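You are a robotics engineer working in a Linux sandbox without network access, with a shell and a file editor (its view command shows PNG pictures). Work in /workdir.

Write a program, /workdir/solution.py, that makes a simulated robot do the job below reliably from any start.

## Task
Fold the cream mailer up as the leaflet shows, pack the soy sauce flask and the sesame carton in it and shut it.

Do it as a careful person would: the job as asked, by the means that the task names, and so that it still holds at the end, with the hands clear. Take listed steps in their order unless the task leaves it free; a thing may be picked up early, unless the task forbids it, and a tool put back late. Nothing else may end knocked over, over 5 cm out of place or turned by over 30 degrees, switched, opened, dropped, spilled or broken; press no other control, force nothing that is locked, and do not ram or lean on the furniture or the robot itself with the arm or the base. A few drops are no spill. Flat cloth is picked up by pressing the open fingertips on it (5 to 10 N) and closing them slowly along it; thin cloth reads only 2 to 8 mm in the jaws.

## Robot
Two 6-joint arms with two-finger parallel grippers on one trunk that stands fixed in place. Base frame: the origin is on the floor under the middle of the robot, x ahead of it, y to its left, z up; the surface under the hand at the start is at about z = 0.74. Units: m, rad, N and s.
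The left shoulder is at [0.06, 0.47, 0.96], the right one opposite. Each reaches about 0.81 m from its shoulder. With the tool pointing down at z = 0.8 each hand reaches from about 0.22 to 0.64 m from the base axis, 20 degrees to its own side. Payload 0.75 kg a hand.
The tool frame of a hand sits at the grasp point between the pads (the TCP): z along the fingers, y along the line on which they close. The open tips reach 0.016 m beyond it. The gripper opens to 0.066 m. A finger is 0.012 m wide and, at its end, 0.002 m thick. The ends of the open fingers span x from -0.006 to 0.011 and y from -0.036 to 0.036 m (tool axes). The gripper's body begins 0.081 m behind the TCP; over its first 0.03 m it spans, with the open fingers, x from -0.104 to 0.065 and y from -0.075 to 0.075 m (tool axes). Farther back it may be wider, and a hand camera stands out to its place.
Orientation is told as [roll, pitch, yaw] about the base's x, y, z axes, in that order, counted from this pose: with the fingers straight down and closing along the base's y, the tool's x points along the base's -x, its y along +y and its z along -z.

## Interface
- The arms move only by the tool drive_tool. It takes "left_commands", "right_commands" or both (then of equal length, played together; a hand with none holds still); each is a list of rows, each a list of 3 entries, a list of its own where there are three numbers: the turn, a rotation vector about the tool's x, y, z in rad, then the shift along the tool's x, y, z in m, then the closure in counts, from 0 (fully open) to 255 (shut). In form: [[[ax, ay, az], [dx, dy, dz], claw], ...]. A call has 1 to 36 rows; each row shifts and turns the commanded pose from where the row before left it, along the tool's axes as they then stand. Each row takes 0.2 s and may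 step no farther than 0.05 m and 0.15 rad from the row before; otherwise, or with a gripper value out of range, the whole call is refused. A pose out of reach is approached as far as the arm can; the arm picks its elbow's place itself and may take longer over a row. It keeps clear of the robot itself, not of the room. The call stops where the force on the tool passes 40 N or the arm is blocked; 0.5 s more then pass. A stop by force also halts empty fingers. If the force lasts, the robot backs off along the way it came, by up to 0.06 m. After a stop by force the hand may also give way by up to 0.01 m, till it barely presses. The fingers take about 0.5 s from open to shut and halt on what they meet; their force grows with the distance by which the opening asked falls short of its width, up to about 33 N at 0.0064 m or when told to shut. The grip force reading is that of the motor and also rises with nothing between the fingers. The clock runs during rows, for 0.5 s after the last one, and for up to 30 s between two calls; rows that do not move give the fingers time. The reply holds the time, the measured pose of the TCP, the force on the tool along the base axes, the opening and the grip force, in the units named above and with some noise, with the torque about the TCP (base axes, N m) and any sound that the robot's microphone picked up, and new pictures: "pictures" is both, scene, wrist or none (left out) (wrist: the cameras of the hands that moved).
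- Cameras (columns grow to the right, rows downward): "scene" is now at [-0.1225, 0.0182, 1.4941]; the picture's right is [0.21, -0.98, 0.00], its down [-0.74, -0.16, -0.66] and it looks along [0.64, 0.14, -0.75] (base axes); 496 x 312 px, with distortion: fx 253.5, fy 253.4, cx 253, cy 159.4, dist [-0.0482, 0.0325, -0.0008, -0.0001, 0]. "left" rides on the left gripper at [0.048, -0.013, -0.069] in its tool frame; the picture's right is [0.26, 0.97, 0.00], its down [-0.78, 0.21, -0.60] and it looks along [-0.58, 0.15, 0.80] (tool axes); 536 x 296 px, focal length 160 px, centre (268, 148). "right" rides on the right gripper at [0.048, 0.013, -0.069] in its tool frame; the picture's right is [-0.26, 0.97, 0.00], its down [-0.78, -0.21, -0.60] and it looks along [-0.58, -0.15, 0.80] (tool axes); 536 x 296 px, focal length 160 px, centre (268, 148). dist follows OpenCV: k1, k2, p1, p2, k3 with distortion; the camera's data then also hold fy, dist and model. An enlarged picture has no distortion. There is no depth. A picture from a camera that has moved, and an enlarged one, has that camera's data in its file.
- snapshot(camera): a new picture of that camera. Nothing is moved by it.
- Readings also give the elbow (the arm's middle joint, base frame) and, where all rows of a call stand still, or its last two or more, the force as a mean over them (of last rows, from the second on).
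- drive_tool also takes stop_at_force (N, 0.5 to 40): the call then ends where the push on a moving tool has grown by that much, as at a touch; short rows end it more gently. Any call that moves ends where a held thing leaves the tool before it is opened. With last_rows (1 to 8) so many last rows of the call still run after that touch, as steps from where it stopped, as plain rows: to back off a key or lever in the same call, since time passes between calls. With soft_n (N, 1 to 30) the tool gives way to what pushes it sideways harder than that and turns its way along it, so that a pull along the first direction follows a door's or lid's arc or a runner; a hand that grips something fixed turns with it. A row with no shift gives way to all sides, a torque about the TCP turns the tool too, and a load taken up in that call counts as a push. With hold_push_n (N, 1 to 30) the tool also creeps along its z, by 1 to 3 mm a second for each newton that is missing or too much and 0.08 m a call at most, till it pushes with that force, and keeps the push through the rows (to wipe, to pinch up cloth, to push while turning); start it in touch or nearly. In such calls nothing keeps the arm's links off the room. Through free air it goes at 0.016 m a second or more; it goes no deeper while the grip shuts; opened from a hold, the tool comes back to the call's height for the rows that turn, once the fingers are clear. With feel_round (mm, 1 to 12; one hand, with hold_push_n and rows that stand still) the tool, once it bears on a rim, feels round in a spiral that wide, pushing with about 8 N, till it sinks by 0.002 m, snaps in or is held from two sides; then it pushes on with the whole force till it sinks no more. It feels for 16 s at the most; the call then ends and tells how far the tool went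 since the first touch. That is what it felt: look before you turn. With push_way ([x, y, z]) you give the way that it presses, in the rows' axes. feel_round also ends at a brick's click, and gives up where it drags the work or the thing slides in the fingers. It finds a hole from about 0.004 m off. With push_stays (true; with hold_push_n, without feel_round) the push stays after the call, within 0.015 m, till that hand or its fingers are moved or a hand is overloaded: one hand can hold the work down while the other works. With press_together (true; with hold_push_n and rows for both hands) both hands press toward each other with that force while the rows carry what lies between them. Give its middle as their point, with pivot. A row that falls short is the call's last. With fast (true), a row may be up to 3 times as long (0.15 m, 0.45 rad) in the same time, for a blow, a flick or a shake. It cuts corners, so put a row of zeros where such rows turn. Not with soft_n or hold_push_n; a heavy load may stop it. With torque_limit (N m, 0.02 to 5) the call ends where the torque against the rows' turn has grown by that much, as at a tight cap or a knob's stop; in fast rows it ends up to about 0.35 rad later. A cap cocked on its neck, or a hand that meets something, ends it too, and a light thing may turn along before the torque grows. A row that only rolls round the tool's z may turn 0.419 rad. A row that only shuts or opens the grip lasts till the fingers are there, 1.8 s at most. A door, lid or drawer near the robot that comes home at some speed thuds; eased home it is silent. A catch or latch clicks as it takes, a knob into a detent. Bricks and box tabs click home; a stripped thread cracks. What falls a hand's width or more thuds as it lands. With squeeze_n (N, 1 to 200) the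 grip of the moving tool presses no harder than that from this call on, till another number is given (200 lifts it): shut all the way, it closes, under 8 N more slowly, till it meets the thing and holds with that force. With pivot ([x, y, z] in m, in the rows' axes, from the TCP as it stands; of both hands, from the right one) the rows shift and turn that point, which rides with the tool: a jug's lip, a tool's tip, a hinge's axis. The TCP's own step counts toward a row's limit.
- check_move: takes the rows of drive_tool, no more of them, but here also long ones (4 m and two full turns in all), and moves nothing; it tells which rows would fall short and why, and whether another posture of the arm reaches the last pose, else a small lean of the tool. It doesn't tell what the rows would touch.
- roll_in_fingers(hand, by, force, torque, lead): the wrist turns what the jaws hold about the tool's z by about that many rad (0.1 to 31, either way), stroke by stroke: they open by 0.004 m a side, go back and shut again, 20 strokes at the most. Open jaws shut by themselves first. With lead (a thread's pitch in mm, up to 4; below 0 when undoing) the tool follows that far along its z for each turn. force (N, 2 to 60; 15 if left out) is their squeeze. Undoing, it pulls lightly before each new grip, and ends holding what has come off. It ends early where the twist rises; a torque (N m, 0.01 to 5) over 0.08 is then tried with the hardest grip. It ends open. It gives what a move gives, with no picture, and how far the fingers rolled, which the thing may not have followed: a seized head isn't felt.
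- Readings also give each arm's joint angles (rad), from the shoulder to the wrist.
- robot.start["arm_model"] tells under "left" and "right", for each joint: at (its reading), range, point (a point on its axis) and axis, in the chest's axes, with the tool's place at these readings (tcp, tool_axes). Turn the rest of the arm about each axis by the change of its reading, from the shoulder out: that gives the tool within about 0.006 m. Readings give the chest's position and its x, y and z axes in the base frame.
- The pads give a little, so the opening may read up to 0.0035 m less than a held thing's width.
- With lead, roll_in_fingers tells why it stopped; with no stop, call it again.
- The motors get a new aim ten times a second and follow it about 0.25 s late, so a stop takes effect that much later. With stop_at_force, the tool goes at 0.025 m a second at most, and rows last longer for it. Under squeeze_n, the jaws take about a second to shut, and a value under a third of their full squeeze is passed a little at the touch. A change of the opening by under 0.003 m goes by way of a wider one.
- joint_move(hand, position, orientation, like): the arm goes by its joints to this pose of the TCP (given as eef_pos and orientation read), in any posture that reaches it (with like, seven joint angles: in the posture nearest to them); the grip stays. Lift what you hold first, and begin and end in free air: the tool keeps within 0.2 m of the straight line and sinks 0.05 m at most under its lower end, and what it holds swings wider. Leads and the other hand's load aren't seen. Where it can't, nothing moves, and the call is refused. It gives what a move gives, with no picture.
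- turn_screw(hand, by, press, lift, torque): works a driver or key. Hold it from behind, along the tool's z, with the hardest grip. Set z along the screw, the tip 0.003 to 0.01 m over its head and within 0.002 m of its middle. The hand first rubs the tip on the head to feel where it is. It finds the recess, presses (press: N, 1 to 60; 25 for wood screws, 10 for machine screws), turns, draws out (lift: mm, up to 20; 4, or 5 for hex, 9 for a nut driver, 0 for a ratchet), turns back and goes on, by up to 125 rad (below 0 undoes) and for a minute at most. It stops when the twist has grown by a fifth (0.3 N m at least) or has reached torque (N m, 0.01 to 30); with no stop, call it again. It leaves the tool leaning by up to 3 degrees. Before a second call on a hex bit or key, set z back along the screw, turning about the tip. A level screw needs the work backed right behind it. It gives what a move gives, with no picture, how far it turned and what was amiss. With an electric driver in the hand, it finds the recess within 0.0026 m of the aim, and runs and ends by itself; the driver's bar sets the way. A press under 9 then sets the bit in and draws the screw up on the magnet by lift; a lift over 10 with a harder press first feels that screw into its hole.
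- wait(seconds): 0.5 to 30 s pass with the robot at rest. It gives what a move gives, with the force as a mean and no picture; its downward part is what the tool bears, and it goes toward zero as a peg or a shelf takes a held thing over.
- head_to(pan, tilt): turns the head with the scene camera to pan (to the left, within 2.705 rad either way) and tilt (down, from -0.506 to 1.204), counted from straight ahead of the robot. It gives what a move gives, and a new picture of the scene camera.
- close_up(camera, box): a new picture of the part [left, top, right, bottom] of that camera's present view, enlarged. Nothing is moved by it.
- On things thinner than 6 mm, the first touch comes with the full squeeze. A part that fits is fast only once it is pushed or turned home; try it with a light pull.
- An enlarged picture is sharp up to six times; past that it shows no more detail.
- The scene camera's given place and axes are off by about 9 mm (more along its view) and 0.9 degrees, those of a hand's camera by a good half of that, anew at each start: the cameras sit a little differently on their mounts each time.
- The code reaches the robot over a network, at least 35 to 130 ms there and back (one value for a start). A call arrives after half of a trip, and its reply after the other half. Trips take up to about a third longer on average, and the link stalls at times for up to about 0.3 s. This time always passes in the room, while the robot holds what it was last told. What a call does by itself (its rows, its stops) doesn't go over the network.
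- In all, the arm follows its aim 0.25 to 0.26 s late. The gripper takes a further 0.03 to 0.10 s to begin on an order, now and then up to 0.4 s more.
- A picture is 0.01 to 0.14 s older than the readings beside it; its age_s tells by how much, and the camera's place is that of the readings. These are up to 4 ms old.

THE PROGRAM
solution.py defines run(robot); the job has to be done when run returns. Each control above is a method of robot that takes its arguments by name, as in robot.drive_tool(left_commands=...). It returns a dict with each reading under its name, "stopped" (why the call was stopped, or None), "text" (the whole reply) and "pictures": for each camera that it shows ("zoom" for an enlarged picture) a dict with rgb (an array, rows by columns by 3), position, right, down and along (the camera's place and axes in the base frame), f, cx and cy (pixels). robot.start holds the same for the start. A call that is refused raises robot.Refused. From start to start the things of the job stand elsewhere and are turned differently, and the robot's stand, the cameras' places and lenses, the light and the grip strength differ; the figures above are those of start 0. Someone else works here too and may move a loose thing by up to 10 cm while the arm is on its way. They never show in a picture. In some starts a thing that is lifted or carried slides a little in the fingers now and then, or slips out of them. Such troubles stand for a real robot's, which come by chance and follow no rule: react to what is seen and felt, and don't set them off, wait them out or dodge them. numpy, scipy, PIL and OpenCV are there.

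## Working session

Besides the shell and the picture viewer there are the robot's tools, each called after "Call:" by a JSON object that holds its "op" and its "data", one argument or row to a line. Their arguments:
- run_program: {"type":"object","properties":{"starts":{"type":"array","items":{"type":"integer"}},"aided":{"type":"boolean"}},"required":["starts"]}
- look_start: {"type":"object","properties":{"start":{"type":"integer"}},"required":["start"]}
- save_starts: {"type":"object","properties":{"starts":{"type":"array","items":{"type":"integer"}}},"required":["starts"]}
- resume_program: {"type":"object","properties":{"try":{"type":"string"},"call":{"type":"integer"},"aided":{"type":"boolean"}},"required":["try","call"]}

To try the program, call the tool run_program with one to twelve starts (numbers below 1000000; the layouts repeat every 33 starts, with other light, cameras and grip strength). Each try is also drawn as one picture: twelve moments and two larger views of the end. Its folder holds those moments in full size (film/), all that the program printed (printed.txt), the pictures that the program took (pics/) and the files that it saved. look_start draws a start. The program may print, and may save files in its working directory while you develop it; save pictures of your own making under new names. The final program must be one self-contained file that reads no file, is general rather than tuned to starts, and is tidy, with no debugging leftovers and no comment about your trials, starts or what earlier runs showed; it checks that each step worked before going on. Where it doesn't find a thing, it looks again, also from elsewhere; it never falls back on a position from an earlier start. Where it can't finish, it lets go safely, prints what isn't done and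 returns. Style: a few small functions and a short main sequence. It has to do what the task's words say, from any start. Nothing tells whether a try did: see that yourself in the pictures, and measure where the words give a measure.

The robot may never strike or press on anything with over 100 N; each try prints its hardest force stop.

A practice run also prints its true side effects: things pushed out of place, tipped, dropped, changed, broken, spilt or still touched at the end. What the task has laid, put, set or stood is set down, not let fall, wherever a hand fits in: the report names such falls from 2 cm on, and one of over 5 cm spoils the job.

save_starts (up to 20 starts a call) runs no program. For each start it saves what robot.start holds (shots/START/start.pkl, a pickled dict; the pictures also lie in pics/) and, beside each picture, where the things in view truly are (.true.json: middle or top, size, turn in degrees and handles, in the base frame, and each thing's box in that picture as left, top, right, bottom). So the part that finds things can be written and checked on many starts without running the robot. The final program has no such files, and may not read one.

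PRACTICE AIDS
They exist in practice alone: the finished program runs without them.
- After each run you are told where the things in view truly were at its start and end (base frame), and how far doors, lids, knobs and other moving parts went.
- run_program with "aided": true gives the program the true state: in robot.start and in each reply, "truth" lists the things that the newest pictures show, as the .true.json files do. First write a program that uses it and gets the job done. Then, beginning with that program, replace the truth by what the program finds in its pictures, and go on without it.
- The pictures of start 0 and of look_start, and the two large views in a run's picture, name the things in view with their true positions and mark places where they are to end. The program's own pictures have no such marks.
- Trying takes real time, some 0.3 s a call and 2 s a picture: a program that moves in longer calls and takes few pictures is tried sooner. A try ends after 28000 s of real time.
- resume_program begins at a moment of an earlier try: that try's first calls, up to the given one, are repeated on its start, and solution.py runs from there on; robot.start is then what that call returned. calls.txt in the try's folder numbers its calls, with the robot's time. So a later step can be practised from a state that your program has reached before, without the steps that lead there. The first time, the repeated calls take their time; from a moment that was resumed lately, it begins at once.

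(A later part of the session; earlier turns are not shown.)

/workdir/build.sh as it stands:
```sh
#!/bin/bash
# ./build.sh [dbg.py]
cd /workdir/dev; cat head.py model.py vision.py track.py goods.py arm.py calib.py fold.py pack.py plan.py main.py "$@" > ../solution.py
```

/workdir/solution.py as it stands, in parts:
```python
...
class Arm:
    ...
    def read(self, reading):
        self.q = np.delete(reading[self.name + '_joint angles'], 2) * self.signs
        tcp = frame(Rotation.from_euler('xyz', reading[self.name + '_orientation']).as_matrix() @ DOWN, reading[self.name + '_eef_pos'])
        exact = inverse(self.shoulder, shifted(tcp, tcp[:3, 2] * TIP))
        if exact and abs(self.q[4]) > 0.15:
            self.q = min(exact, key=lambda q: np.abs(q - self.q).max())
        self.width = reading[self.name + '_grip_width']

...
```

```bash
cd /workdir; cat dev/pack.py dev/plan.py dev/main.py dev/dbg.py
```

```text
# ---------------------------------------------------------------- packing

ITEM_GRIP = tool((0.004, 0, 0.008), lean(27, 0), UP)


def seat(level):
    """Where an item is let go: along the box, this high over the table."""
    return frame(ry(np.radians(-6)) @ rz(np.pi / 2), (0.003, 0, level))


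def choose_grip(arm, pose):
    """The grip from either end of an item; the hand leans sideways as far as it must to reach."""
    grips = [(abs(tilt), pose @ frame(rz(end)) @ ITEM_GRIP @ frame(rx(np.radians(tilt))))
             for end in (0, np.pi) for tilt in range(-16, 17, 4)]
    return max(grips, key=lambda g: min(arm.ease(g[1]), arm.ease(shifted(g[1], 0.09 * UP)), 0.25) - 0.008 * g[0] + 0.01 * arm.ease(g[1]))[1]


def holds_item(arm):
    return 0.044 < arm.width < 0.057


def pick(rig, item):
    arm = rig.right
    park(rig, arm)
    pose = item.find(rig)
    grip = choose_grip(arm, pose)
    rig.jump(arm, shifted(grip, (0.12 if arm.ease(shifted(grip, 0.12 * UP)) > 0.03 else 0.09) * UP))
    rig.move({arm: [at(shifted(grip, 0.04 * UP), OPEN)]})
    require(item.lies_at(rig.hand_view(arm), pose) or item.lies_at(close_view(rig, pose), pose), f'the {item.name} is not where it was')
    rig.move({arm: [shifted(grip, 0.015 * UP), grip]})
    rig.move({arm: PINCH})
    require(holds_item(arm), f'the {item.name} is not in the jaws')
    arm.rest = grip
    rig.move({arm: [shifted(grip, 0.02 * UP), shifted(grip, 0.09 * UP)]})


def way_in(M, level):
    """The way points from beside the box, over its wall and down to where an item is let go."""
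    T = M @ seat(level) @ ITEM_GRIP
    over = shifted(T, M[:3, :3] @ (-0.018, 0, 0.095 - level))
    return [shifted(over, -0.15 * M[:3, 1]), over, shifted(T, (0.055 - level) * UP - 0.003 * M[:3, 0]), T]


def put(rig, box, item, level):
    arm = rig.right
    rig.move({arm: way_in(box.look(), level)[:2]})
    way = way_in(box.look(), level)
    require(holds_item(arm), f'the {item.name} slipped')
    rig.move({arm: way[1:]})
    arm.rest = None
    rig.move({arm: [at(opening=min(arm.width + 0.011, OPEN)), at(), at()]})
    rig.move({arm: way[-2::-1]})


def packed(box, item, level):
    """Whether at least 8 square centimetres of the item show inside the box."""
    M = box.look()
    cells = np.argwhere(item.unlike_card(*colour_map(box.picture(0), level + item.height)))
    points = apply(np.linalg.inv(M), np.c_[AREA + CELL * cells, np.full(len(cells), TABLE)])
    return np.all(np.abs(points[:, :2]) < (0.05, 0.085), 1).sum() * CELL ** 2 > 0.0008


def pack(rig, box, stage, item, level, drop):
    """Lay the item in the box at this level; it is let go a little higher."""
    bring_box(rig, box, stage)
    if not packed(box, item, level):
        pick(rig, item)
        put(rig, box, item, level + drop)
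        require(packed(box, item, level), f'the {item.name} is not in the mailer')


# ---------------------------------------------------------------- shutting

WALL = 88
BOX_PIN = tool((-0.033, -0.092, 0.071), lean(62, 90), UP)
TUCK = ((4, 50), (12, 50), (20, 50), (28, 52), (35, 56), (39, 70), (42, 85),      # the angles of the lid and the flap
        (45, 98), (48, 108), (51, 112), (56, 112), (60, 112), (64, 111), (68, 108))


def wing_grip(M, side, angle, out=0.0, up=0.0):
    """The hand at a lid wing that is folded by this angle: one finger on the wing, the other behind the lid."""
    s = SIDES[side]
    panels = folded({'back': WALL, side + ' wing': angle})
    front = apply(panels[side + ' wing'], (0.194, s * 0.128, -np.interp(angle, (40, 100), (0.003, 0))))
    back = apply(panels['lid'], (0.194, 0, -np.interp(angle, (0, 60, 110, 150), (0, 0.012, 0.008, 0))))
    opening = max(back[0] - front[0], SHUT)
    return at(M @ tool(front + (opening / 2, s * out, up), lean(68, -s * 90), UP), opening)


def fold_wing(rig, box, arm):
    """Fold a wing flat against the lid and keep both in the jaws."""
    M, side = box.pose, arm.name
    rig.move({arm: [wing_grip(M, side, -35, 0.07, 0.03), wing_grip(M, side, -35), wing_grip(M, side, -10)]})
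    rig.insist(arm, [wing_grip(M, side, angle) for angle in range(15, 151, 15)])
    arm.bias = 0.0
    rig.move({arm: [at(), wing_grip(M, side, 165), wing_grip(M, side, 175), *PINCH]})
    require(0.0045 < arm.width < 0.012, f'the {side} wing is not folded')
    box.expect({side + ' wing': 102}, lock=True)


def flap_grip(flap):
    return folded({'back': WALL, 'flap': flap})['flap'] @ tool((0.273, 0.06, CARD / 2), -LEFT, AHEAD)


def crease_flap(rig, box):
    arm, M, start = rig.left, box.pose, box.bend('flap')
    grip = M @ flap_grip(start)
    rig.move({arm: [at(backed(grip, 0.1), OPEN), backed(grip, 0.045), grip, *PINCH]})
    require(arm.width > PINCHED, 'the flap is not in the jaws')
    rig.move({arm: [M @ flap_grip(angle) for angle in range(10, 131, 15) if angle > start]})
    rig.move({arm: [M @ flap_grip(angle) for angle in (110, 90, 70)] + [at(opening=0.035), at(), backed(M @ flap_grip(70), 0.1)]})
    box.expect({'flap': 63})
    box.look('flap', held=True)
    require(box['flap'] > 50, 'the flap is not folded')


def fold_wings_and_flap(rig, box, stage):
    """One hand holds the lid while the other folds."""
    L, R = rig.arms
    if not box['left wing']:
        bring_box(rig, box, stage)
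    box.look('flap')
    take_lid(rig, box, L, WALL)
    rig.move({L: [at(press=10), at(press=20)]})
    box.look(held=True)
    fold_wing(rig, box, R)
    rig.move({L: leave_lid(L), R: [at(press=10), at(press=20)]})
    box.look(held=True)
    if box['flap'] < 50:
        crease_flap(rig, box)
    fold_wing(rig, box, L)
    rig.move({arm: [at(press=0)] + [wing_grip(box.pose, arm.name, angle) for angle in (160, 140, 120, 100, 80)] +
              [wing_grip(box.pose, arm.name, 80, 0.08, 0.02)] for arm in rig.arms})


def tuck_grip(M, lid, flap, tilt=None):
    """The left hand astride the lid's front crease: one finger on the flap, the other on the lid.

    With a tilt given, the jaws are open and only the finger on the lid is placed."""
    panels = folded({'back': np.interp(lid, (0, 15), (85, 91)), 'lid': lid, 'flap': flap})
    front, back = apply(panels['flap'], (0.2756, 0, 0)), apply(panels['lid'], (0.2076, 0, 0))
    span = back - front
    opening = OPEN if tilt is not None else min(np.linalg.norm(span), OPEN)
    tilt = np.arctan2(span[2], span[0]) if tilt is None else np.radians(tilt)
    hand = tool((-opening / 2, 0, 0), lean(np.interp(np.degrees(tilt), (-45, 0), (46, 5)), -90), LEFT)
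    return at(M @ frame(ry(-tilt), back) @ hand, opening)


def tuck_entry(lid):
    """The left hand's way round the lid's edge, to where it stands astride the front crease."""
    start = tuck_grip(np.eye(4), 0.9 * lid - 4, 45)[0]
    behind = shifted(backed(start, 0.04), 0.01 * UP)
    return [shifted(behind, (0, 0.15, 0.03)), behind, start]


def tuck_flap(rig, box):
    """Bring the lid down, squeezing the flap in behind the front wall. A lid that came down too far with the flap outside is first raised."""
    arm, M, lid = rig.left, box.pose, box.bend('lid')
    rig.move({arm: [at(M @ T, OPEN) for T in tuck_entry(lid)]})
    rig.insist(arm, [tuck_grip(M, *angles) for angles in TUCK if angles[0] > (lid if lid > 62 else min(lid, 38))])
    arm.bias = 0.0
    rig.move({arm: [tuck_grip(M, 70, 98), tuck_grip(M, 71, 0, 18)]})


def shut_lid(rig, box):
    """The right hand pins the box by a wall while the left one tucks the flap in; then that hand presses the lid home."""
    L, R = rig.arms
    box.look('lid')
    rig.touch(R, hover(rig, box, R, shifted(BOX_PIN, (0, -0.04, 0.04)), 0.03) @ BOX_PIN)
    rig.move({R: [at(press=10), at(press=20)]})
    M = box.look()
    tuck_flap(rig, box)
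    rig.move({L: [tuck_grip(M, 76, 0, 10)], R: [at(press=0), shifted(R.aim, -0.05 * M[:3, 1] + 0.03 * UP)]})
    rig.move({L: [tuck_grip(M, lid, 90, tilt) for lid, tilt in ((82, 3), (88, -3), (92, -5))] + [at(press=5)]})
    box.expect({'back': 90.5, 'lid': 91, 'flap': 88})
    rig.wait(8)
    rig.move({L: [at(shifted(L.aim, 0.03 * UP), press=0), shifted(L.aim, 0.12 * UP)]})
    for arm in rig.arms:
        park(rig, arm)
    box.look('lid')
    require(box['lid'] > 85, 'the lid is not shut')

# ---------------------------------------------------------------- where to work

# What the mailer covers as it is folded: strips that reach so far to the front, the back and the right.
BOX = [(-0.06, 0.06, 0.11)]
WALLS_UP = [(-0.065, 0.065, 0.24)]
HALF_FLAT = WALLS_UP + [(-0.125, 0, 0.15)]
FLAT = HALF_FLAT + [(0, 0.22, 0.15), (0, 0.3, 0.085)]


class Room:
    """The part of the table known to be free: as near and as far as the blank lay, and beside the board with the goods."""

    def __init__(self, blank, board):
        self.near, self.far = apply(blank, [(-0.145, 0, 0), (0.32, 0, 0)])[:, 0]
        self.board = np.array([(*point, TABLE) for point, _ in around(board, 0.01)])

    def beside_board(self, M, strips):
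        x, y, _ = apply(np.linalg.inv(M), self.board).T
        return min(np.max([front - x, x - back, -right - y], 0).min() for front, back, right in strips)

    def clearance(self, M, strips):
        ends = M[0, 3] + M[0, 0] * np.array(strips)[:, :2]
        return min(self.beside_board(M, strips), ends.min() - self.near, self.far - ends.max())


class Stage:
    """A part of the job: the poses on the mailer that the arms must reach, what the mailer covers, and where it is best done."""

    def __init__(self, room, needs, strips, best=None):
        self.room, self.needs, self.strips = room, needs, strips
        self.place = best and self.better(planar(*best))

    def ease(self, M):
        return min(arm.ease(M @ T) for arm, T in self.needs)

    def cost(self, M):
        return 10 * max(0.2 - self.ease(M), 0) ** 2 + 150 * max(0.02 - self.room.clearance(M, self.strips), 0) ** 2

    def better(self, M, pivot=(0, 0, 0), freedom=(1, 1, 1)):
        """A pose near M that is in easy reach and clear, come to by shifts (x, y) and a turn about the pivot, as far as these are free."""
        def moved(x):
            return M @ frame(rz(3 * x[2]), (x[0], x[1], 0) + pivot - rz(3 * x[2]) @ pivot)

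        best, pivot = np.zeros(3), np.array(pivot)
        for step, count in ((0.03, 3), (0.015, 1), (0.008, 1), (0.004, 1)):
            grid = itertools.product(*(range(-count * free, count * free + 1) for free in freedom))
            best = min((best + step * np.array(d) for d in grid), key=lambda x: self.cost(moved(x)) + np.linalg.norm(x * (1, 1, 0.9)))
        return moved(best)

    def approach(self, M, t):
        """The pose at t (0 to 1) on the way from M to this stage's place, which swerves round the board."""
        poses = [shifted(between(M, self.place, t), y * LEFT) for y in np.linspace(0, 0.16 * t * (1 - t), 12)]
        return next((T for T in poses if self.room.beside_board(T, self.strips) > 0.018), poses[-1])


def swing_needs(arm, end, walls):
    return [(arm, ear_grip(end, wall)) for wall in walls]


def ear_needs(arm, end):
    return ([(arm, straddle(ENDS[end] * 0.09, EAR_TIP, 0.05, tilt)) for tilt in (0, 54)] +
            [(arm, shifted(ear_grip(end, 0), (0, 0.045, z))) for z in (0, 0.05)] + swing_needs(arm, end, (0, 30)))


def side_needs(arm, height):
    ears = [shifted(ear_push(arm.name, end, 80, angle), height * UP) for end in ENDS for angle in (-28, 70, 155)]
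    rolls = [roll_grip(np.eye(4), arm.name, *angles)[0] for angles in ((34, 14), (91, 50), (89, 145))]
    return [(arm, T) for T in ears + rolls + [wall_grip(np.eye(4), arm.name, 0.04, 0.02)[0]]]


def plan_stages(rig, box):
    L, R, here = *rig.arms, np.eye(4)
    room = Room(box.pose, find_board(rig))
    left = (swing_needs(L, 'front', (80, 120, 165)) + side_needs(L, 0) + [(L, panel_grip(outer, 0, 20)) for outer in (10, 90)] +
            [(R, tilted(here, tilt) @ lid_grip('right', wall, -12)) for tilt, wall in ((0, 76), (TILT, 90), (0, 104))] + [(R, PANEL_HOLD)])
    rest = ([(R, shifted(seat(z) @ ITEM_GRIP, -0.018 * AHEAD)) for z in (0.014, 0.1)] + [(R, BOX_PIN)] +
            [(arm, wing_grip(here, arm.name, angle)[0]) for arm in rig.arms for angle in (-35, 175)] +
            [(L, flap_grip(angle)) for angle in (0, 130)] + [(L, T) for T in tuck_entry(0)] +
            [(L, tuck_grip(here, *angles)[0]) for angles in ((51, 112), (92, 90, -5))])
    return (Stage(room, ear_needs(L, 'back'), FLAT),
            Stage(room, swing_needs(L, 'back', (80, 120, 165)) + ear_needs(L, 'front'), HALF_FLAT, (0.43, 0.18, -0.26)),
            Stage(room, left, WALLS_UP, (0.39, 0.18, -0.23)),
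            Stage(room, side_needs(R, LIFT) + rest, BOX, (0.355, 0.115, 0.23)),
            Stage(room, rest, BOX))

# ---------------------------------------------------------------- the job

TRIES = 5


def attempt(rig, box, step, *details):
    """Do a step. Where it fails, let go and begin it again from a fresh look."""
    for remaining in reversed(range(TRIES)):
        try:
            return step(rig, box, *details)
        except (Failed, rig.robot.Refused) as trouble:
            print(f'{step.__name__}: {trouble}')
            let_go(rig)
            if not remaining:
                raise


def run(robot):
    rig = Rig(robot)
    to_do = ['folding the mailer', 'packing the flask', 'packing the carton', 'shutting the mailer']
    try:
        for arm in rig.arms:
            park(rig, arm)
        box = Mailer(rig, find_blank(rig))
        for arm in rig.arms:
            attempt(rig, box, calibrate, arm)
        back, front, left, right, rest = attempt(rig, box, plan_stages)
        attempt(rig, box, raise_wall, 'back', back, front)
        attempt(rig, box, raise_wall, 'front', front, left)
        attempt(rig, box, fold_left_ears, left)
        attempt(rig, box, raise_left_side)
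        attempt(rig, box, roll_left_side)
        attempt(rig, box, roll_right_side, right.place)
        to_do.pop(0)
        attempt(rig, box, pack, rest, FLASK, CARD, 0.011)
        to_do.pop(0)
        attempt(rig, box, pack, rest, CARTON, CARD + FLASK.height, 0.007)
        to_do.pop(0)
        attempt(rig, box, fold_wings_and_flap, rest)
        attempt(rig, box, shut_lid)
    except (Failed, robot.Refused) as trouble:
        print(f'Not done: {", ".join(to_do)} ({trouble}).')


import pickle, sys, time, traceback
np.set_printoptions(precision=4, suppress=True, linewidth=200)
LOG, DATA, G = [], [], {}
say = print
SHOW = {'draw_blank', 'roll', 'put', 'shut_lid', 'tuck_flap', 'take_wall', 'fold_right_ears', 'bring_box'}
def log(*a):
    with open('log.txt', 'a') as f: say(*a, file=f)
def print(*a):
    log('##', *a); say(len(LOG), *[str(x)[:110] for x in a])
def short(n):
    return ''.join(w[0] for w in n.split()) if ' ' in n else n[:2] if n in ('lid', 'flap') else n[0]
def panel_name(n):
    return n[13:].replace('wall top', 'top').replace(' wall', '').replace('lid wing', 'wing').replace('tuck flap', 'flap')
PIV = {'cream mailer': (0, 0), 'cream mailer front wall': (-0.059, 0), 'cream mailer back wall': (0.059, 0), 'cream mailer left outer wall': (0, 0.0982), 'cream mailer right outer wall': (0, -0.0982)}
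def true_pose(truth):
    th = {t['name']: t for t in truth}
    if 'cream mailer' not in th: return None
    a = np.array([PIV[n] for n in PIV if n in th]); b = np.array([th[n].get('pivot', th[n]['centre'])[:2] for n in PIV if n in th])
    a0, b0 = a - a.mean(0), b - b.mean(0)
    h = np.arctan2((a0[:, 0] * b0[:, 1] - a0[:, 1] * b0[:, 0]).sum(), (a0 * b0).sum())
    if len(a) < 3: h = np.radians(th['cream mailer']['yaw'] + 90)
    return planar(*(b.mean(0) - rz(h)[:2, :2] @ a.mean(0)), h)
def where(depth=2):
    f = sys._getframe(depth)
    while f.f_code.co_name in ('touch', 'insist', 'try_move', '<listcomp>', '<genexpr>', 'check_ear', 'hover'): f = f.f_back
    return f.f_code.co_name, f.f_lineno
def keep(label, cam, more='', **k):
    rig, box = G['rig'], G.get('box'); truth = G.get('truth') or []; s = ''
    if box:
        T = true_pose(truth); inv = np.linalg.inv(box.pose)
        if T is not None:
            if 'W' not in G: G['W'] = box.pose @ np.linalg.inv(T)
            d = inv @ G['W'] @ T
            s = ' d=%.0f,%.0f,%.1f t%.0f' % (*d[:2, 3] * 1000, np.degrees(heading_of(d)), next(t['tilt'] for t in truth if t['name'] == 'cream mailer'))
        old = G.setdefault('now', {})
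        for t in truth:
            if 'now' in t and abs(t['now'] - old.get(t['name'], 0)) > 3.5: s += ' %s=%.0f' % (short(panel_name(t['name'])), t['now']); old[t['name']] = t['now']
        s += ' | ' + ' '.join('%s%d,%d,%d w%.1f' % (a.name[0].upper(), *(1000 * (inv @ a.pose)[:3, 3]).round(), 1000 * a.width) for a in rig.arms if np.abs((inv @ a.pose)[1, 3]) < 0.26)
    log(len(LOG), label, '%.0fs' % G.get('t', 0), s, more, G.pop('heard', ''))
    LOG.append(dict(label=label, cam=dict(cam.__dict__), M=box and box.pose, angles=box and dict(box.angles), truth=truth, W=G.get('W'), hands=[(a.pose, a.width, a.side) for a in rig.arms], **k))
class Spy:
    def __init__(self, robot): self.robot, self.start, self.Refused = robot, robot.start, robot.Refused
    def __getattr__(self, name):
        def call(**k):
            r = getattr(self.robot, name)(**k)
            if r.get('pictures'): G['truth'] = r.get('truth')
            G['t'] = r.get('t', G.get('t', 0))
            if r.get('stopped'): log('  STOP', re.sub(r'stopped in |hand|stops so far.*', '', r['stopped'])[:70])
            G['heard'] = G.get('heard', '') + ' '.join(re.findall('heard:.*', r['text']))
            return r
        return call
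def wrap(cls, name):
    def deco(f):
        old = getattr(cls, name); setattr(cls, name, lambda self, *a, **k: f(old, self, *a, **k))
    return deco
@wrap(Rig, '__init__')
def _(old, self, robot): old(self, Spy(robot)); G.clear(); G['rig'] = self
@wrap(Mailer, '__init__')
def _(old, self, *a): old(self, *a); G['box'] = self
@wrap(Mailer, 'locate')
def _(old, self, cam, *a):
    r = old(self, cam, *a); G['cam'], G['share'] = cam, r[2]
    if r[2] < 0.55 or a[0] > 0.1: keep('relocate', cam, 'fit %.2f' % r[2], found=r)
    return r
@wrap(Mailer, 'look')
def _(old, self, *a, **k):
    r = old(self, *a, **k)
    true = {panel_name(t['name']): t['now'] for t in G.get('truth') or [] if 'now' in t}
    keep('LOOK %s:%d' % where(3), G['cam'], 'fit %.2f ' % G['share'] + ' '.join('%s?%.0f' % (short(n), v) for n, v in self.angles.items() if n in a or abs(true.get(n, v) - v) > 4)); return r
@wrap(Item, 'match')
def _(old, self, cam, *a):
    score, T = r = old(self, cam, *a); t = next((t for t in G.get('truth') or [] if t['name'] == self.name), None); s = ''
    if t:
        d = np.linalg.inv(G['W'] @ frame(rz(np.radians(t['yaw'] + 90)), t['centre'])) @ T
        s = 'err %.0f,%.0f,%.0f z%.3f t%.0f' % (*1000 * d[:2, 3], np.degrees(heading_of(d)), t['foot_top_z'][0], t['tilt'])
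    keep('%s %s' % (self.name[-6:], where(3)[0]), cam, '%.2f %s' % (score, s), item=T); return r
@wrap(Rig, 'move')
def _(old, self, *a, **k):
    name, line = where(3)
    try: old(self, *a, **k)
    except Failed:
        keep('FAILED %s:%d' % (name, line), G['box'].picture(0)); raise
    if name in SHOW and sys._getframe(2).f_code.co_name not in ('insist', 'touch'): keep('%s:%d' % (name, line), G['box'].picture(0))
@wrap(Rig, 'note')
def _(old, self, reply):
    old(self, reply)
    for a in self.arms: DATA.append((a.name, a.command.copy(), a.q.copy(), np.array(reply[a.name + '_ft_force']), reply[a.name + '_torque'], a.press, a.lead.copy(), a.width, G.get('t')))
    return reply
_better = Stage.better
def better(self, *a):
    M = _better(self, *a)
    log('  place', M[:2, 3].round(3), np.degrees(heading_of(M)).round(), 'ease %.2f clear %.3f' % (self.ease(M), self.room.clearance(M, self.strips)), 'from %.2f' % self.ease(a[0])); return M
Stage.better = better
_let_go = let_go
def let_go(rig):
    if 'box' in G: keep('before let_go', G['box'].picture(0))
    _let_go(rig)
_run = run
def run(robot):
    try: _run(robot)
    except Exception as e:
        log(traceback.format_exc()); say('CRASH', repr(e)[:100], [f.name for f in traceback.extract_tb(e.__traceback__)][2:])
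    pickle.dump(LOG, open('log.pkl', 'wb')); pickle.dump(DATA, open('data.pkl', 'wb'))
_raise_ear = raise_ear
def raise_ear(rig, box, end, dip):
    r = _raise_ear(rig, box, end, dip); log('  bite', dip, r, '%.1f' % (1000 * [d[7] for d in DATA if d[0] == 'left'][-2])); return r
```

```bash
cd /workdir; sed -n 348,462p solution.py; echo ......; sed -n 755,860p solution.py
```

```text
    def search(self, edges_at, pose, reach, sweep, radius):
        """The best match on a grid around the pose, for a thing of this radius, and the pose there."""
        grid = np.arange(-round(reach / self.step), round(reach / self.step) + 1) * self.step
        shifts = np.array([(x, y, 0) for x in grid for y in grid])
        found = []
        for angle in np.linspace(-sweep, sweep, 2 * int(radius * sweep / self.step) + 1):
            T = pose @ frame(rz(angle))
            scores = self.match(edges_at(T), shifts).mean(1)
            found.append((scores.max(), shifted(T, shifts[scores.argmax()])))
        return max(found, key=lambda match: match[0])


def fit_mailer(camera, M, angles, loose, held):
    """Adjust the pose and the loose creases to the picture. Returns them and the share of edge points that fit."""
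    def state(x):
        return nudged(M, x), {**angles, **dict(zip(loose, x[6:]))}

    x, height = np.r_[np.zeros(6), [angles[name] for name in loose]], M[2, 3]
    give = 1 if held else 0.01
    spread = np.r_[0.002, 0.002, 0.001 * give, 0.01 * give, 0.01 * give, 0.02, [2.0] * len(loose)]
    for reaches in ((8, 5), (4, 3, 2)):
        outline = Outline(camera, *state(x))
        x, (count,) = fit_rim([camera], lambda x: [(camera.pose, *outline.at(*state(x)))], x, spread, reaches)
    M, angles = state(x)
    pixels, normals = edge_normals(camera, camera.pose, *outline.at(M, angles))
    clear = camera.sees(pixels) & (camera.sample(np.stack([pixels - 2 * normals, pixels + 2 * normals], 1))[..., 0].min(1) > 45)
    return frame(rz(heading_of(M)), (*M[:2, 3], height)), angles, count / max(clear.sum(), 60)


def scan_crease(contrast, M, angles, name):
    """The angle of one crease that best explains the picture."""
    def score(angle):
        state = {**angles, name: angle}
        return (contrast.match(Outline(contrast.camera, M, state).at(M, state)) - 0.2).sum() + 3 * (angle == angles[name])

    step = 2.5 if name in ('back', 'lid') else 5
    return max([angles[name], *np.arange(-10, 116, step)], key=score)


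class Mailer:
    """What is known of the mailer: its pose, and the angles of the creases that have been bent."""

    def __init__(self, rig, pose):
        self.rig, self.pose, self.angles, self.locked = rig, pose, {}, set()

    def __getitem__(self, crease):
        return self.angles.get(crease, 0)

    def bend(self, crease):
        """The crease's angle, or 0 where that is too small to be told from flat."""
        return self[crease] * (self[crease] > 9)

    def expect(self, angles=(), pose=None, lock=False):
        """Take note of what a step should have brought about. Locked creases are no longer measured."""
        self.angles.update(angles)
        self.locked.update(angles if lock else ())
        self.pose = self.pose if pose is None else pose

    def picture(self, margin):
        corners = [(x, y, z) for x in (-0.1 - margin, 0.1 + margin) for y in (-0.2 - margin, 0.2 + margin) for z in (0, 0.2)]
        return self.rig.zoom(apply(self.pose, corners), 0)

    def locate(self, camera, reach, sweep, step, doubtful, held):
        angles = {**dict.fromkeys(doubtful, 0), **self.angles}
        contrast, outline = Contrast(camera, self.pose[:3, 3], step, 35), Outline(camera, self.pose, angles)
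        _, pose = contrast.search(lambda T: outline.at(T, angles), self.pose, reach, sweep, 0.12)
        for name in doubtful:
            angles[name] = scan_crease(contrast, pose, angles, name)
        return fit_mailer(camera, pose, angles, [name for name in angles if name not in self.locked], held)

    def look(self, *doubtful, held=False):
        """Find the mailer anew, near its last place or else farther off. The doubtful creases may stand at any angle."""
        for enough in (0.6, 0.52, 0.44):
            pose, angles, share = self.locate(self.picture(0), 0.021, 0.13, 0.003, doubtful, held)
            if share > enough:
                self.pose, self.angles = pose, angles
                return pose
            self.pose, self.angles, _ = self.locate(self.picture(0.1), 0.13, 0.6, 0.006, doubtful, held)
        raise Failed('the mailer was lost from sight')

# ---------------------------------------------------------------- finding the goods

BOARD = 0.008
AREA, AREA_SIZE, CELL = np.array([0.17, -0.55]), (0.58, 0.85), 0.003


def colour_map(camera, height):
    """The table from above: its brightness and its log green/red and blue/green, each against the wood's."""
    view, seen = top_view(camera, AREA, AREA_SIZE, CELL, TABLE + height)
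    logs = np.log(view + 4)
    colours = np.dstack([logs[..., 0], np.diff(logs)])
    wooden = seen & (colours[..., 1] < -0.09) & (colours[..., 2] < -0.2)
    return (colours - np.median(colours[wooden], 0)).transpose(2, 0, 1)


def find_board(rig):
    """The corners of the yellow board."""
    bright, green, blue = colour_map(rig.view(), BOARD)
    yellow = cv2.morphologyEx(np.uint8((bright > -0.5) & (green > 0.025) & (blue < -0.08)), cv2.MORPH_OPEN, np.ones((3, 3)))
    count, labels, stats, _ = cv2.connectedComponentsWithStats(cv2.dilate(yellow, np.ones((15, 15))))
    require(count > 1, 'the board was not found')
    cells = np.argwhere(yellow & (labels == 1 + stats[1:, cv2.CC_STAT_AREA].argmax()))
    return AREA + CELL * cv2.boxPoints(cv2.minAreaRect(np.float32(cells)))


def close_view(rig, pose):
    return rig.zoom(apply(pose, [(-0.09, 0, 0), (0.09, 0, 0)]))


class Item:
    """A flat thing with a white label and a patch of strong colour. Its frame: origin under its middle, x along it."""

    def __init__(self, name, outline, label, height, coloured, off_middle, unlike_card):
        self.name, self.height, self.coloured, self.off_middle, self.unlike_card = name, height, coloured, off_middle, unlike_card
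        self.outline, self.label = ([np.c_[v, np.zeros(len(v))] for v in zip(*around(loop, 0.005))] for loop in (outline, label))
......

    def move(self, paths, step=0.025):
        """Take each arm through its way points, in step with the other."""
        rows = {arm: [] for arm in paths}
        for leg in range(max(len(path) for path in paths.values())):
            lines, count = {}, 1
            for arm, path in paths.items():
                point = path[leg] if leg < len(path) else at()
                lines[arm] = arm.line(*point) if isinstance(point, tuple) else arm.line(point)
                samples = [lines[arm](t) for t in np.linspace(0, 1, 7)]
                for (A, _, a), (B, _, b) in zip(samples, samples[1:]):
                    count = max(count, int(np.ceil(6 * np.max(np.r_[gap(A, B), abs(b - a)] / (step, 0.125, 8.1)))))
            for arm, line in lines.items():
                rows[arm] += [arm.target(*line(t)) for t in np.arange(1, count + 1) / count]
        self.play(rows)

    def insist(self, arm, path):
        """Push through the way points one by one, making up for the soft waist joint's give."""
        for point in path:
            self.move({arm: [point]})
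            arm.bias += np.clip(1.2 * (arm.posture(arm.aim)[0] - arm.q[0]), -0.03, 0.03)
            arm.bias = np.clip(arm.bias, -0.075, 0.075)

    def touch(self, arm, T, way=()):
        """Set the fingertips down gently at T. Returns how far from T they came to rest."""
        self.move({arm: [*way] + [shifted(T, height * UP) for height in (0.016, 0.007, 0.003, 0.001)] + [at(T, press=2)]})
        offset = arm.pose[:3, 3] - T[:3, 3]
        arm.aim = shifted(T, offset)
        return offset


def park(rig, arm):
    rig.jump(arm, tool((0.30, 0.45 * arm.side, 1.0), -UP, -AHEAD))


def withdraw(arm, opening):
    """The way points on which a hand lets go and leaves the work."""
    return [at(opening=opening, press=0), at(), backed(arm.aim, 0.075), shifted(arm.aim, (-0.02, 0.2 * arm.side, 0.13))]


def let_go(rig):
    """From any state: set down what is borne, open the hands and take them away."""
    for arm in rig.arms:
        arm.aim, arm.bias = arm.pose, 0.0
    for arm in sorted(rig.arms, key=lambda arm: arm.rest is not None):
        if arm.rest is not None and arm.width > PINCHED:
            high = max(arm.aim[2, 3], arm.rest[2, 3] + 0.09)
            try_move(rig, arm, [shifted(T, (high - T[2, 3]) * UP) for T in (arm.aim, arm.rest)] + [arm.rest])
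        arm.rest = None
        for point in withdraw(arm, min(arm.width + 0.025, OPEN)):
            try_move(rig, arm, [point])
        park(rig, arm)


def try_move(rig, arm, path):
    try:
        rig.move({arm: path})
    except (Failed, rig.robot.Refused):
        arm.aim = arm.pose

# ---------------------------------------------------------------- finding the blank, calibrating

def top_view(camera, corner, size, pixel, height):
    """The picture laid out on a level plane: rows run along x, columns along y, from `corner`."""
    x, y = np.meshgrid(*(c + np.arange(0, s, pixel) for c, s in zip(corner, size)), indexing='ij')
    pixels = camera.project(np.dstack([x, y, np.full_like(x, height)]))
    return camera.sample(pixels), camera.sees(pixels, 0)


def search_blank(camera, pixel=0.004, radius=0.34):
    """The flat blank's best rough pose in a wide picture."""
    corner = np.array([-0.2, -0.8])
    view, seen = top_view(camera, corner, (1.3, 1.7), pixel, TABLE + CARD)
    bright = np.log(np.maximum(view[..., 2], 0.45 * np.percentile(view[seen][:, 2], 97)))
    best = -np.inf, None
    for heading in np.radians(np.arange(-90, 91, 2)):
        points, _, outward = flat_rim(planar(radius, radius, heading))
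        kernel = np.zeros((int(2 * radius / pixel),) * 2, np.float32)
        for sign in (1, -1):
            np.add.at(kernel, tuple(np.round((points - sign * 0.006 * outward)[:, :2] / pixel).astype(int).T), sign)
        score = cv2.matchTemplate(np.float32(bright), kernel, cv2.TM_CCORR)
        if score.max() > best[0]:
            best = score.max(), planar(*(corner + radius + pixel * np.array(np.unravel_index(score.argmax(), score.shape))), heading)
    return best[1]


def find_blank(rig):
    """Aim the head at the blank and find its pose. It then serves to correct the scene camera's tilt and height."""
    for glance in (None, (0.4, 0.1), (0.4, 0.4), (0.4, -0.2)):
        if glance:
            rig.turn_head(np.array([*glance, TABLE]))
        rig.turn_head(search_blank(rig.view())[:3, 3] - 0.1 * LEFT)
        wide = rig.scene
        M = search_blank(wide)
        x, _ = fit_rim([wide], lambda x: [(wide.pose, *flat_rim(planar(*x)))], np.r_[M[:2, 3], heading_of(M)],
                       np.array([0.01, 0.01, 0.03]), (5, 3, 2))
        M, rim = planar(*x), flat_rim(planar(*x))
        x, (count,) = fit_rim([rig.zoom(rim[0])], lambda x: [(nudged(wide.pose, x), *rim)], np.zeros(6),
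                              np.array([0.01] * 3 + [0.02] * 3), (8, 5, 3, 2))
        if count > 0.5 * len(RIM):
            wide.pose = nudged(wide.pose, x)
            return M
    raise Failed('the flat mailer was not found')


def viewpoints(arm, M):
```

```bash
cd /workdir; ./build.sh dbg.py; python3 -c "import ast;ast.parse(open('solution.py').read())"; ls runs | tail -30
```

```text
060_start15
060_start18
060_start46
060_start9
061_start15
062_start0
062_start15
062_start18
062_start46
062_start9
063_start102
063_start137
063_start170
063_start204
063_start238
063_start272
063_start34
063_start68
064_start204
065_start1000
065_start1001
065_start1002
065_start1004
065_start1006
065_start1007
065_start1009
065_start1027
066_start204
066_start238
066_start4
```

Call:
{"op": "run_program", "data": {
  "starts": [51,42,204,7],
  "aided": true
}}

```text
start 51: the program ran to its end; ended at 593 s after 303 calls; force stops 0; side effects: none; picture: runs/067_start51/film.png
truly, at the start (base frame, m): cream mailer middle [0.337, 0.267, 0.741], turned -102.0 degrees; soy sauce flask middle [0.431, -0.107, 0.759], turned 165.0 degrees; cream mailer inside top [0.34, 0.266, 0.743], turned -102.0 degrees; sesame carton middle [0.347, -0.084, 0.758], turned 158.0 degrees; cream mailer left outer wall middle [0.365, 0.396, 0.741], turned to -0.0 degrees (shut 90.0, open 0.0); cream mailer left back ear middle [0.451, 0.366, 0.741], turned to 0.0 degrees (shut 90.0, open 0.0); cream mailer left wall top middle [0.372, 0.432, 0.741], turned to 0.0 degrees (shut 90.0, open 0.0); cream mailer back wall middle [0.427, 0.247, 0.741], turned to -0.0 degrees (shut 90.0, open 0.0); cream mailer left inner wall middle [0.38, 0.467, 0.741], turned to 0.0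 degrees (shut 90.0, open 0.0); cream mailer left front ear middle [0.273, 0.405, 0.741], turned to -0.0 degrees (shut 90.0, open 0.0); yellow board middle [0.39, -0.093, 0.744], turned 162.0 degrees; cream mailer left lid wing middle [0.54, 0.337, 0.741], turned to 0.0 degrees (shut 90.0, open 0.0); cream mailer front wall middle [0.246, 0.286, 0.741], turned to 0.0 degrees (shut 90.0, open 0.0); cream mailer right inner wall middle [0.293, 0.066, 0.741], turned to 0.0 degrees (shut 90.0, open 0.0); cream mailer lid middle [0.516, 0.228, 0.741], turned to -0.0 degrees (shut 90.0, open 0.0); cream mailer right wall top middle [0.301, 0.102, 0.741], turned to 0.0 degrees (shut 90.0, open 0.0)
truly, at the end (base frame, m): cream mailer middle [0.31, 0.145, 0.741], turned -78.0 degrees; soy sauce flask middle [0.313, 0.147, 0.754], turned -169.0 degrees; cream mailer inside top [0.314, 0.146, 0.743], turned -78.0 degrees; cream mailer left wall top middle [0.291, 0.238, 0.809], turned to 82.8 degrees (shut 90.0, open 0.0); cream mailer left back ear middle [0.322, 0.245, 0.773], turned to 89.5 degrees (shut 90.0, open 0.0); cream mailer left outer wall middle [0.29, 0.242, 0.775], turned to 89.6 degrees (shut 90.0, open 0.0); cream mailer left inner wall middle [0.291, 0.235, 0.776], turned to 96.6 degrees (shut 90.0, open 0.0); cream mailer left lid wing middle [0.294, 0.226, 0.782], turned to 101.3 degrees (shut 90.0, open 0.0); cream mailer left front ear middle [0.256, 0.231, 0.776], turned to 89.5 degrees (shut 90.0, open 0.0); cream mailer lid middle [0.311, 0.145, 0.806], turned to 91.2 degrees (shut 90.0, open 0.0); cream mailer back wall middle [0.367, 0.157, 0.775], turned to 91.1 degrees (shut 90.0, open 0.0); cream mailer tuck flap middle [0.255, 0.134, 0.774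], turned to 88.3 degrees (shut 90.0, open 0.0); cream mailer front wall middle [0.25, 0.132, 0.775], turned to 85.1 degrees (shut 90.0, open 0.0); cream mailer right wall top middle [0.33, 0.052, 0.808], turned to 93.1 degrees (shut 90.0, open 0.0); cream mailer right lid wing middle [0.328, 0.066, 0.782], turned to 103.2 degrees (shut 90.0, open 0.0)
truly, parts that move: cream mailer left outer wall turns from 90 (shut) to 0 (open) degrees: -0 at the start, -0 to 90.4 on the way, 89.6 at the end; cream mailer left back ear turns from 90 (shut) to 0 (open) degrees: 0 at the start, -26.3 to 149.9 on the way, 89.5 at the end; cream mailer left wall top turns from 90 (shut) to 0 (open) degrees: 0 at the start, -0.2 to 92.1 on the way, 82.8 at the end; cream mailer back wall turns from 90 (shut) to 0 (open) degrees: -0 at the start, -0.2 to 147.2 on the way, 91.1 at the end; cream mailer left inner wall turns from 90 (shut) to 0 (open) degrees: 0 at the start, 0 to 109.3 on the way, 96.6 at the end; cream mailer left front ear turns from 90 (shut) to 0 (open) degrees: -0 at the start, -21.9 to 153.3 on the way, 89.5 at the end; cream mailer left lid wing turns from 90 (shut) to 0 (open) degrees: 0 at the start, -14.7 to 172 on the way, 101.3 at the end; cream mailer front wall turns from 90 (shut) to 0 (open) degrees: 0 at the start, 0 to 146.3 on the way, 85.1 at the end

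start 42: the program ran to its end; ended at 722 s after 391 calls; force stops 0; side effects: none; picture: runs/067_start42/film.png
truly, at the start (base frame, m): cream mailer middle [0.471, 0.288, 0.741], turned -64.0 degrees; soy sauce flask middle [0.619, -0.222, 0.759], turned -172.0 degrees; cream mailer inside top [0.474, 0.289, 0.743], turned -64.0 degrees; sesame carton middle [0.533, -0.233, 0.758], turned -179.0 degrees; cream mailer front wall middle [0.388, 0.248, 0.741], turned to 0.0 degrees (shut 90.0, open 0.0); cream mailer right front ear middle [0.441, 0.139, 0.741], turned to -0.0 degrees (shut 90.0, open 0.0); cream mailer right outer wall middle [0.528, 0.169, 0.741], turned to -0.0 degrees (shut 90.0, open 0.0); cream mailer left front ear middle [0.336, 0.357, 0.741], turned to -0.0 degrees (shut 90.0, open 0.0); cream mailer right wall top middle [0.544, 0.136, 0.741], turned to 0.0 degrees (shut 90.0, open 0.0); cream mailer right inner wall middle [0.56, 0.103, 0.741], turned to 0.0 degrees (shut 90.0, open 0.0); cream mailer left outer wall middle [0.414, 0.407, 0.741], turned to -0.0 degrees (shut 90.0, open 0.0); cream mailer back wall middle [0.554, 0.328, 0.741], turned to -0.0 degrees (shut 90.0, open 0.0); cream mailer right back ear middle [0.606, 0.218, 0.741], turned to 0.0 degrees (shut 90.0, open 0.0); cream mailer left wall top middle [0.398, 0.44, 0.741], turned to 0.0 degrees (shut 90.0, open 0.0); cream mailer left back ear middle [0.5, 0.436, 0.741], turned to 0.0 degrees (shut 90.0, open 0.0); cream mailer left inner wall middle [0.382, 0.472, 0.741], turned to 0.0 degrees (shut 90.0, open 0.0)
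truly, at the end (base frame, m): cream mailer middle [0.449, 0.03, 0.741], turned -114.0 degrees; soy sauce flask middle [0.453, 0.033, 0.754], turned 159.0 degrees; cream mailer inside top [0.453, 0.028, 0.743], turned -114.0 degrees; sesame carton middle [0.454, 0.031, 0.775], turned 157.0 degrees; cream mailer left wall top middle [0.488, 0.117, 0.809], turned to 82.0 degrees (shut 90.0, open 0.0); cream mailer left lid wing middle [0.507, 0.094, 0.859], turned to 101.2 degrees (shut 90.0, open 0.0); cream mailer right lid wing middle [0.44, -0.055, 0.859], turned to 102.9 degrees (shut 90.0, open 0.0); yellow board middle [0.577, -0.224, 0.744], turned -175.0 degrees
truly, parts that move: cream mailer front wall turns from 90 (shut) to 0 (open) degrees: 0 at the start, -0.5 to 147.2 on the way, 84.5 at the end; cream mailer right front ear turns from 90 (shut) to 0 (open) degrees: -0 at the start, -25.6 to 145.9 on the way, 89.5 at the end; cream mailer right outer wall turns from 90 (shut) to 0 (open) degrees: -0 at the start, -0.1 to 90.5 on the way, 89.6 at the end; cream mailer left front ear turns from 90 (shut) to 0 (open) degrees: -0 at the start, -25 to 158.2 on the way, 89.5 at the end; cream mailer right wall top turns from 90 (shut) to 0 (open) degrees: 0 at the start, -0.6 to 97.9 on the way, 91.3 at the end; cream mailer right inner wall turns from 90 (shut) to 0 (open) degrees: 0 at the start, -0.5 to 109.2 on the way, 88 at the end; cream mailer left outer wall turns from 90 (shut) to 0 (open) degrees: -0 at the start, -0 to 90.3 on the way, 89.6 at the end; cream mailer back wall turns from 90 (shut) to 0 (open) degrees: -0 at the start, -0 to 148 on the way, 87 at the end
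93 shut_lid: the lid is not shut
100 shut_lid: the left arm cannot reach [0.62  0.169 0.966]
107 shut_lid: the left arm cannot reach [0.586 0.178 0.971]
114 shut_lid: the left arm cannot reach [0.582 0.177 0.971]
121 shut_lid: the left arm cannot reach [0.579 0.17  0.971]
122 Not done: shutting the mailer (the left arm cannot reach [0.579 0.17  0.971]).

start 204: the program ran to its end; ended at 661 s after 473 calls; force stops 1, the hardest at 40 N; side effects: none; picture: runs/067_start204/film.png
truly, at the start (base frame, m): cream mailer middle [0.353, 0.266, 0.741], turned -65.0 degrees; soy sauce flask middle [0.357, -0.132, 0.759], turned -113.0 degrees; cream mailer inside top [0.357, 0.268, 0.743], turned -65.0 degrees; sesame carton middle [0.323, -0.212, 0.758], turned -120.0 degrees; yellow board middle [0.338, -0.17, 0.744], turned -116.0 degrees; cream mailer right inner wall middle [0.44, 0.08, 0.741], turned to 0.0 degrees (shut 90.0, open 0.0); cream mailer right front ear middle [0.322, 0.117, 0.741], turned to -0.0 degrees (shut 90.0, open 0.0); cream mailer right wall top middle [0.425, 0.113, 0.741], turned to 0.0 degrees (shut 90.0, open 0.0); cream mailer right outer wall middle [0.409, 0.146, 0.741], turned to -0.0 degrees (shut 90.0, open 0.0); cream mailer front wall middle [0.27, 0.227, 0.741], turned to 0.0 degrees (shut 90.0, open 0.0); cream mailer back wall middle [0.437, 0.305, 0.741], turned to -0.0 degrees (shut 90.0, open 0.0); cream mailer left outer wall middle [0.297, 0.385, 0.741], turned to -0.0 degrees (shut 90.0, open 0.0); cream mailer right back ear middle [0.487, 0.195, 0.741], turned to 0.0 degrees (shut 90.0, open 0.0); cream mailer left front ear middle [0.219, 0.337, 0.741], turned to -0.0 degrees (shut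 90.0, open 0.0); cream mailer left back ear middle [0.384, 0.414, 0.741], turned to 0.0 degrees (shut 90.0, open 0.0); cream mailer left wall top middle [0.282, 0.419, 0.741], turned to 0.0 degrees (shut 90.0, open 0.0)
truly, at the end (base frame, m): cream mailer middle [0.415, 0.207, 0.741], turned -108.0 degrees; soy sauce flask middle [0.357, -0.132, 0.759], turned -113.0 degrees; cream mailer inside top [0.418, 0.206, 0.743], turned -108.0 degrees; sesame carton middle [0.323, -0.212, 0.758], turned -120.0 degrees; cream mailer left wall top middle [0.443, 0.297, 0.81], turned to 72.5 degrees (shut 90.0, open 0.0); cream mailer left front ear middle [0.408, 0.308, 0.777], turned to 89.7 degrees (shut 90.0, open 0.0); cream mailer left lid wing middle [0.519, 0.291, 0.865], turned to 0.3 degrees (shut 90.0, open 0.0); cream mailer left inner wall middle [0.442, 0.294, 0.778], turned to 106.6 degrees (shut 90.0, open 0.0); cream mailer left outer wall middle [0.444, 0.301, 0.775], turned to 89.8 degrees (shut 90.0, open 0.0); cream mailer front wall middle [0.354, 0.226, 0.774], turned to 82.9 degrees (shut 90.0, open 0.0); cream mailer tuck flap middle [0.495, 0.181, 0.952], turned to -1.0 degrees (shut 90.0, open 0.0); cream mailer left back ear middle [0.478, 0.286, 0.777], turned to 89.5 degrees (shut 90.0, open 0.0); cream mailer lid middle [0.485, 0.184, 0.865], turned to 0.1 degrees (shut 90.0, open 0.0); cream mailer back wall middle [0.475, 0.188, 0.775], turned to 83.0 degrees (shut 90.0, open 0.0); yellow board middle [0.338, -0.17, 0.744], turned -116.0 degrees; cream mailer right front ear middle [0.314, 0.112, 0.773], turned to -8.0 degrees (shut 90.0, open 0.0)
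truly, parts that move: cream mailer right inner wall turns from 90 (shut) to 0 (open) degrees: 0 at the start, 0 to 1.1 on the way, 0.3 at the end; cream mailer right front ear turns from 90 (shut) to 0 (open) degrees: -0 at the start, -23.9 to 0.6 on the way, -8 at the end; cream mailer right wall top turns from 90 (shut) to 0 (open) degrees: 0 at the start, -0.5 to 1 on the way, -0.4 at the end; cream mailer right outer wall turns from 90 (shut) to 0 (open) degrees: -0 at the start, -0.5 to 5.1 on the way, 0 at the end; cream mailer front wall turns from 90 (shut) to 0 (open) degrees: 0 at the start, -0.1 to 146.6 on the way, 82.9 at the end; cream mailer back wall turns from 90 (shut) to 0 (open) degrees: -0 at the start, -0 to 147.1 on the way, 83 at the end; cream mailer left outer wall turns from 90 (shut) to 0 (open) degrees: -0 at the start, -0 to 90.3 on the way, 89.8 at the end; cream mailer right back ear turns from 90 (shut) to 0 (open) degrees: 0 at the start, -26.1 to 0.4 on the way, -11.7 at the end
50 roll_left_side: a move was stopped: stopped in row 4 (left hand): the force on the tool passed its limit at 40
81 roll_left_side: the left tabs did not click home
112 roll_left_side: the left tabs did not click home
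143 roll_left_side: the left tabs did not click home
175 roll_left_side: the left tabs did not click home
176 Not done: folding the mailer, packing the flask, packing the carton, shutting the mailer (the left tabs did no

start 7: the program ran to its end; ended at 1019 s after 526 calls; force stops 0; side effects: none; picture: runs/067_start7/film.png
truly, at the start (base frame, m): cream mailer middle [0.321, 0.211, 0.741], turned -107.0 degrees; soy sauce flask middle [0.392, -0.279, 0.759], turned -145.0 degrees; cream mailer inside top [0.325, 0.21, 0.743], turned -107.0 degrees; sesame carton middle [0.32, -0.327, 0.758], turned -152.0 degrees; cream mailer right outer wall middle [0.281, 0.085, 0.741], turned to -0.0 degrees (shut 90.0, open 0.0); cream mailer back wall middle [0.409, 0.184, 0.741], turned to -0.0 degrees (shut 90.0, open 0.0); cream mailer front wall middle [0.233, 0.239, 0.741], turned to 0.0 degrees (shut 90.0, open 0.0); cream mailer right back ear middle [0.372, 0.068, 0.741], turned to 0.0 degrees (shut 90.0, open 0.0); cream mailer right inner wall middle [0.26, 0.016, 0.741], turned to 0.0 degrees (shut 90.0, open 0.0); cream mailer right wall top middle [0.27, 0.05, 0.741], turned to 0.0 degrees (shut 90.0, open 0.0); cream mailer right front ear middle [0.198, 0.123, 0.741], turned to -0.0 degrees (shut 90.0, open 0.0); cream mailer left outer wall middle [0.36, 0.337, 0.741], turned to -0.0 degrees (shut 90.0, open 0.0); cream mailer lid middle [0.496, 0.157, 0.741], turned to -0.0 degrees (shut 90.0, open 0.0); cream mailer left back ear middle [0.444, 0.3, 0.741], turned to 0.0 degrees (shut 90.0, open 0.0); cream mailer right lid wing middle [0.463, 0.05, 0.741], turned to 0.0 degrees (shut 90.0, open 0.0); cream mailer left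 front ear middle [0.27, 0.354, 0.741], turned to -0.0 degrees (shut 90.0, open 0.0)
truly, at the end (base frame, m): cream mailer middle [0.243, 0.03, 0.741], turned -87.0 degrees; soy sauce flask middle [0.256, 0.036, 0.754], turned 5.0 degrees; cream mailer inside top [0.247, 0.031, 0.743], turned -87.0 degrees; sesame carton middle [0.259, 0.036, 0.775], turned -174.0 degrees; yellow board middle [0.355, -0.3, 0.744], turned -148.0 degrees; cream mailer left wall top middle [0.237, 0.125, 0.809], turned to 83.2 degrees (shut 90.0, open 0.0); cream mailer left lid wing middle [0.235, 0.112, 0.825], turned to 101.1 degrees (shut 90.0, open 0.0); cream mailer left outer wall middle [0.237, 0.129, 0.775], turned to 89.6 degrees (shut 90.0, open 0.0); cream mailer left back ear middle [0.269, 0.127, 0.773], turned to 89.5 degrees (shut 90.0, open 0.0); cream mailer left inner wall middle [0.237, 0.122, 0.776], turned to 96.2 degrees (shut 90.0, open 0.0); cream mailer right wall top middle [0.248, -0.065, 0.808], turned to 94.8 degrees (shut 90.0, open 0.0); cream mailer right lid wing middle [0.245, -0.051, 0.825], turned to 103.4 degrees (shut 90.0, open 0.0); teal t-shirt middle [0.637, -0.335, 0.781]; cream mailer right outer wall middle [0.248, -0.068, 0.775], turned to 89.6 degrees (shut 90.0, open 0.0)
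truly, parts that move: cream mailer right outer wall turns from 90 (shut) to 0 (open) degrees: -0 at the start, -0 to 90.4 on the way, 89.6 at the end; cream mailer back wall turns from 90 (shut) to 0 (open) degrees: -0 at the start, -0 to 147.4 on the way, 91 at the end; cream mailer front wall turns from 90 (shut) to 0 (open) degrees: 0 at the start, -0.1 to 146.7 on the way, 88 at the end; cream mailer right back ear turns from 90 (shut) to 0 (open) degrees: 0 at the start, -27.1 to 144.8 on the way, 89.5 at the end; cream mailer right inner wall turns from 90 (shut) to 0 (open) degrees: 0 at the start, 0 to 108.5 on the way, 84.7 at the end; cream mailer right wall top turns from 90 (shut) to 0 (open) degrees: 0 at the start, -0.6 to 99 on the way, 94.8 at the end; cream mailer right front ear turns from 90 (shut) to 0 (open) degrees: -0 at the start, -24.3 to 148.4 on the way, 89.5 at the end; cream mailer left outer wall turns from 90 (shut) to 0 (open) degrees: -0 at the start, -0 to 90.4 on the way, 89.6 at the end
59 pack: the soy sauce flask is not in the mailer
78 fold_wings_and_flap: the flap is not in the jaws
84 fold_wings_and_flap: the flap is not in the jaws
105 shut_lid: the lid is not shut
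122 shut_lid: the mailer was lost from sight
129 shut_lid: the mailer was lost from sight
146 shut_lid: the mailer was lost from sight
163 shut_lid: a move was stopped: right hand out of reach, approached as far as the arm can: row 3 (row 3: the arm
166 Not done: shutting the mailer (a move was stopped: right hand out of reach, approached as far as the arm can:
```

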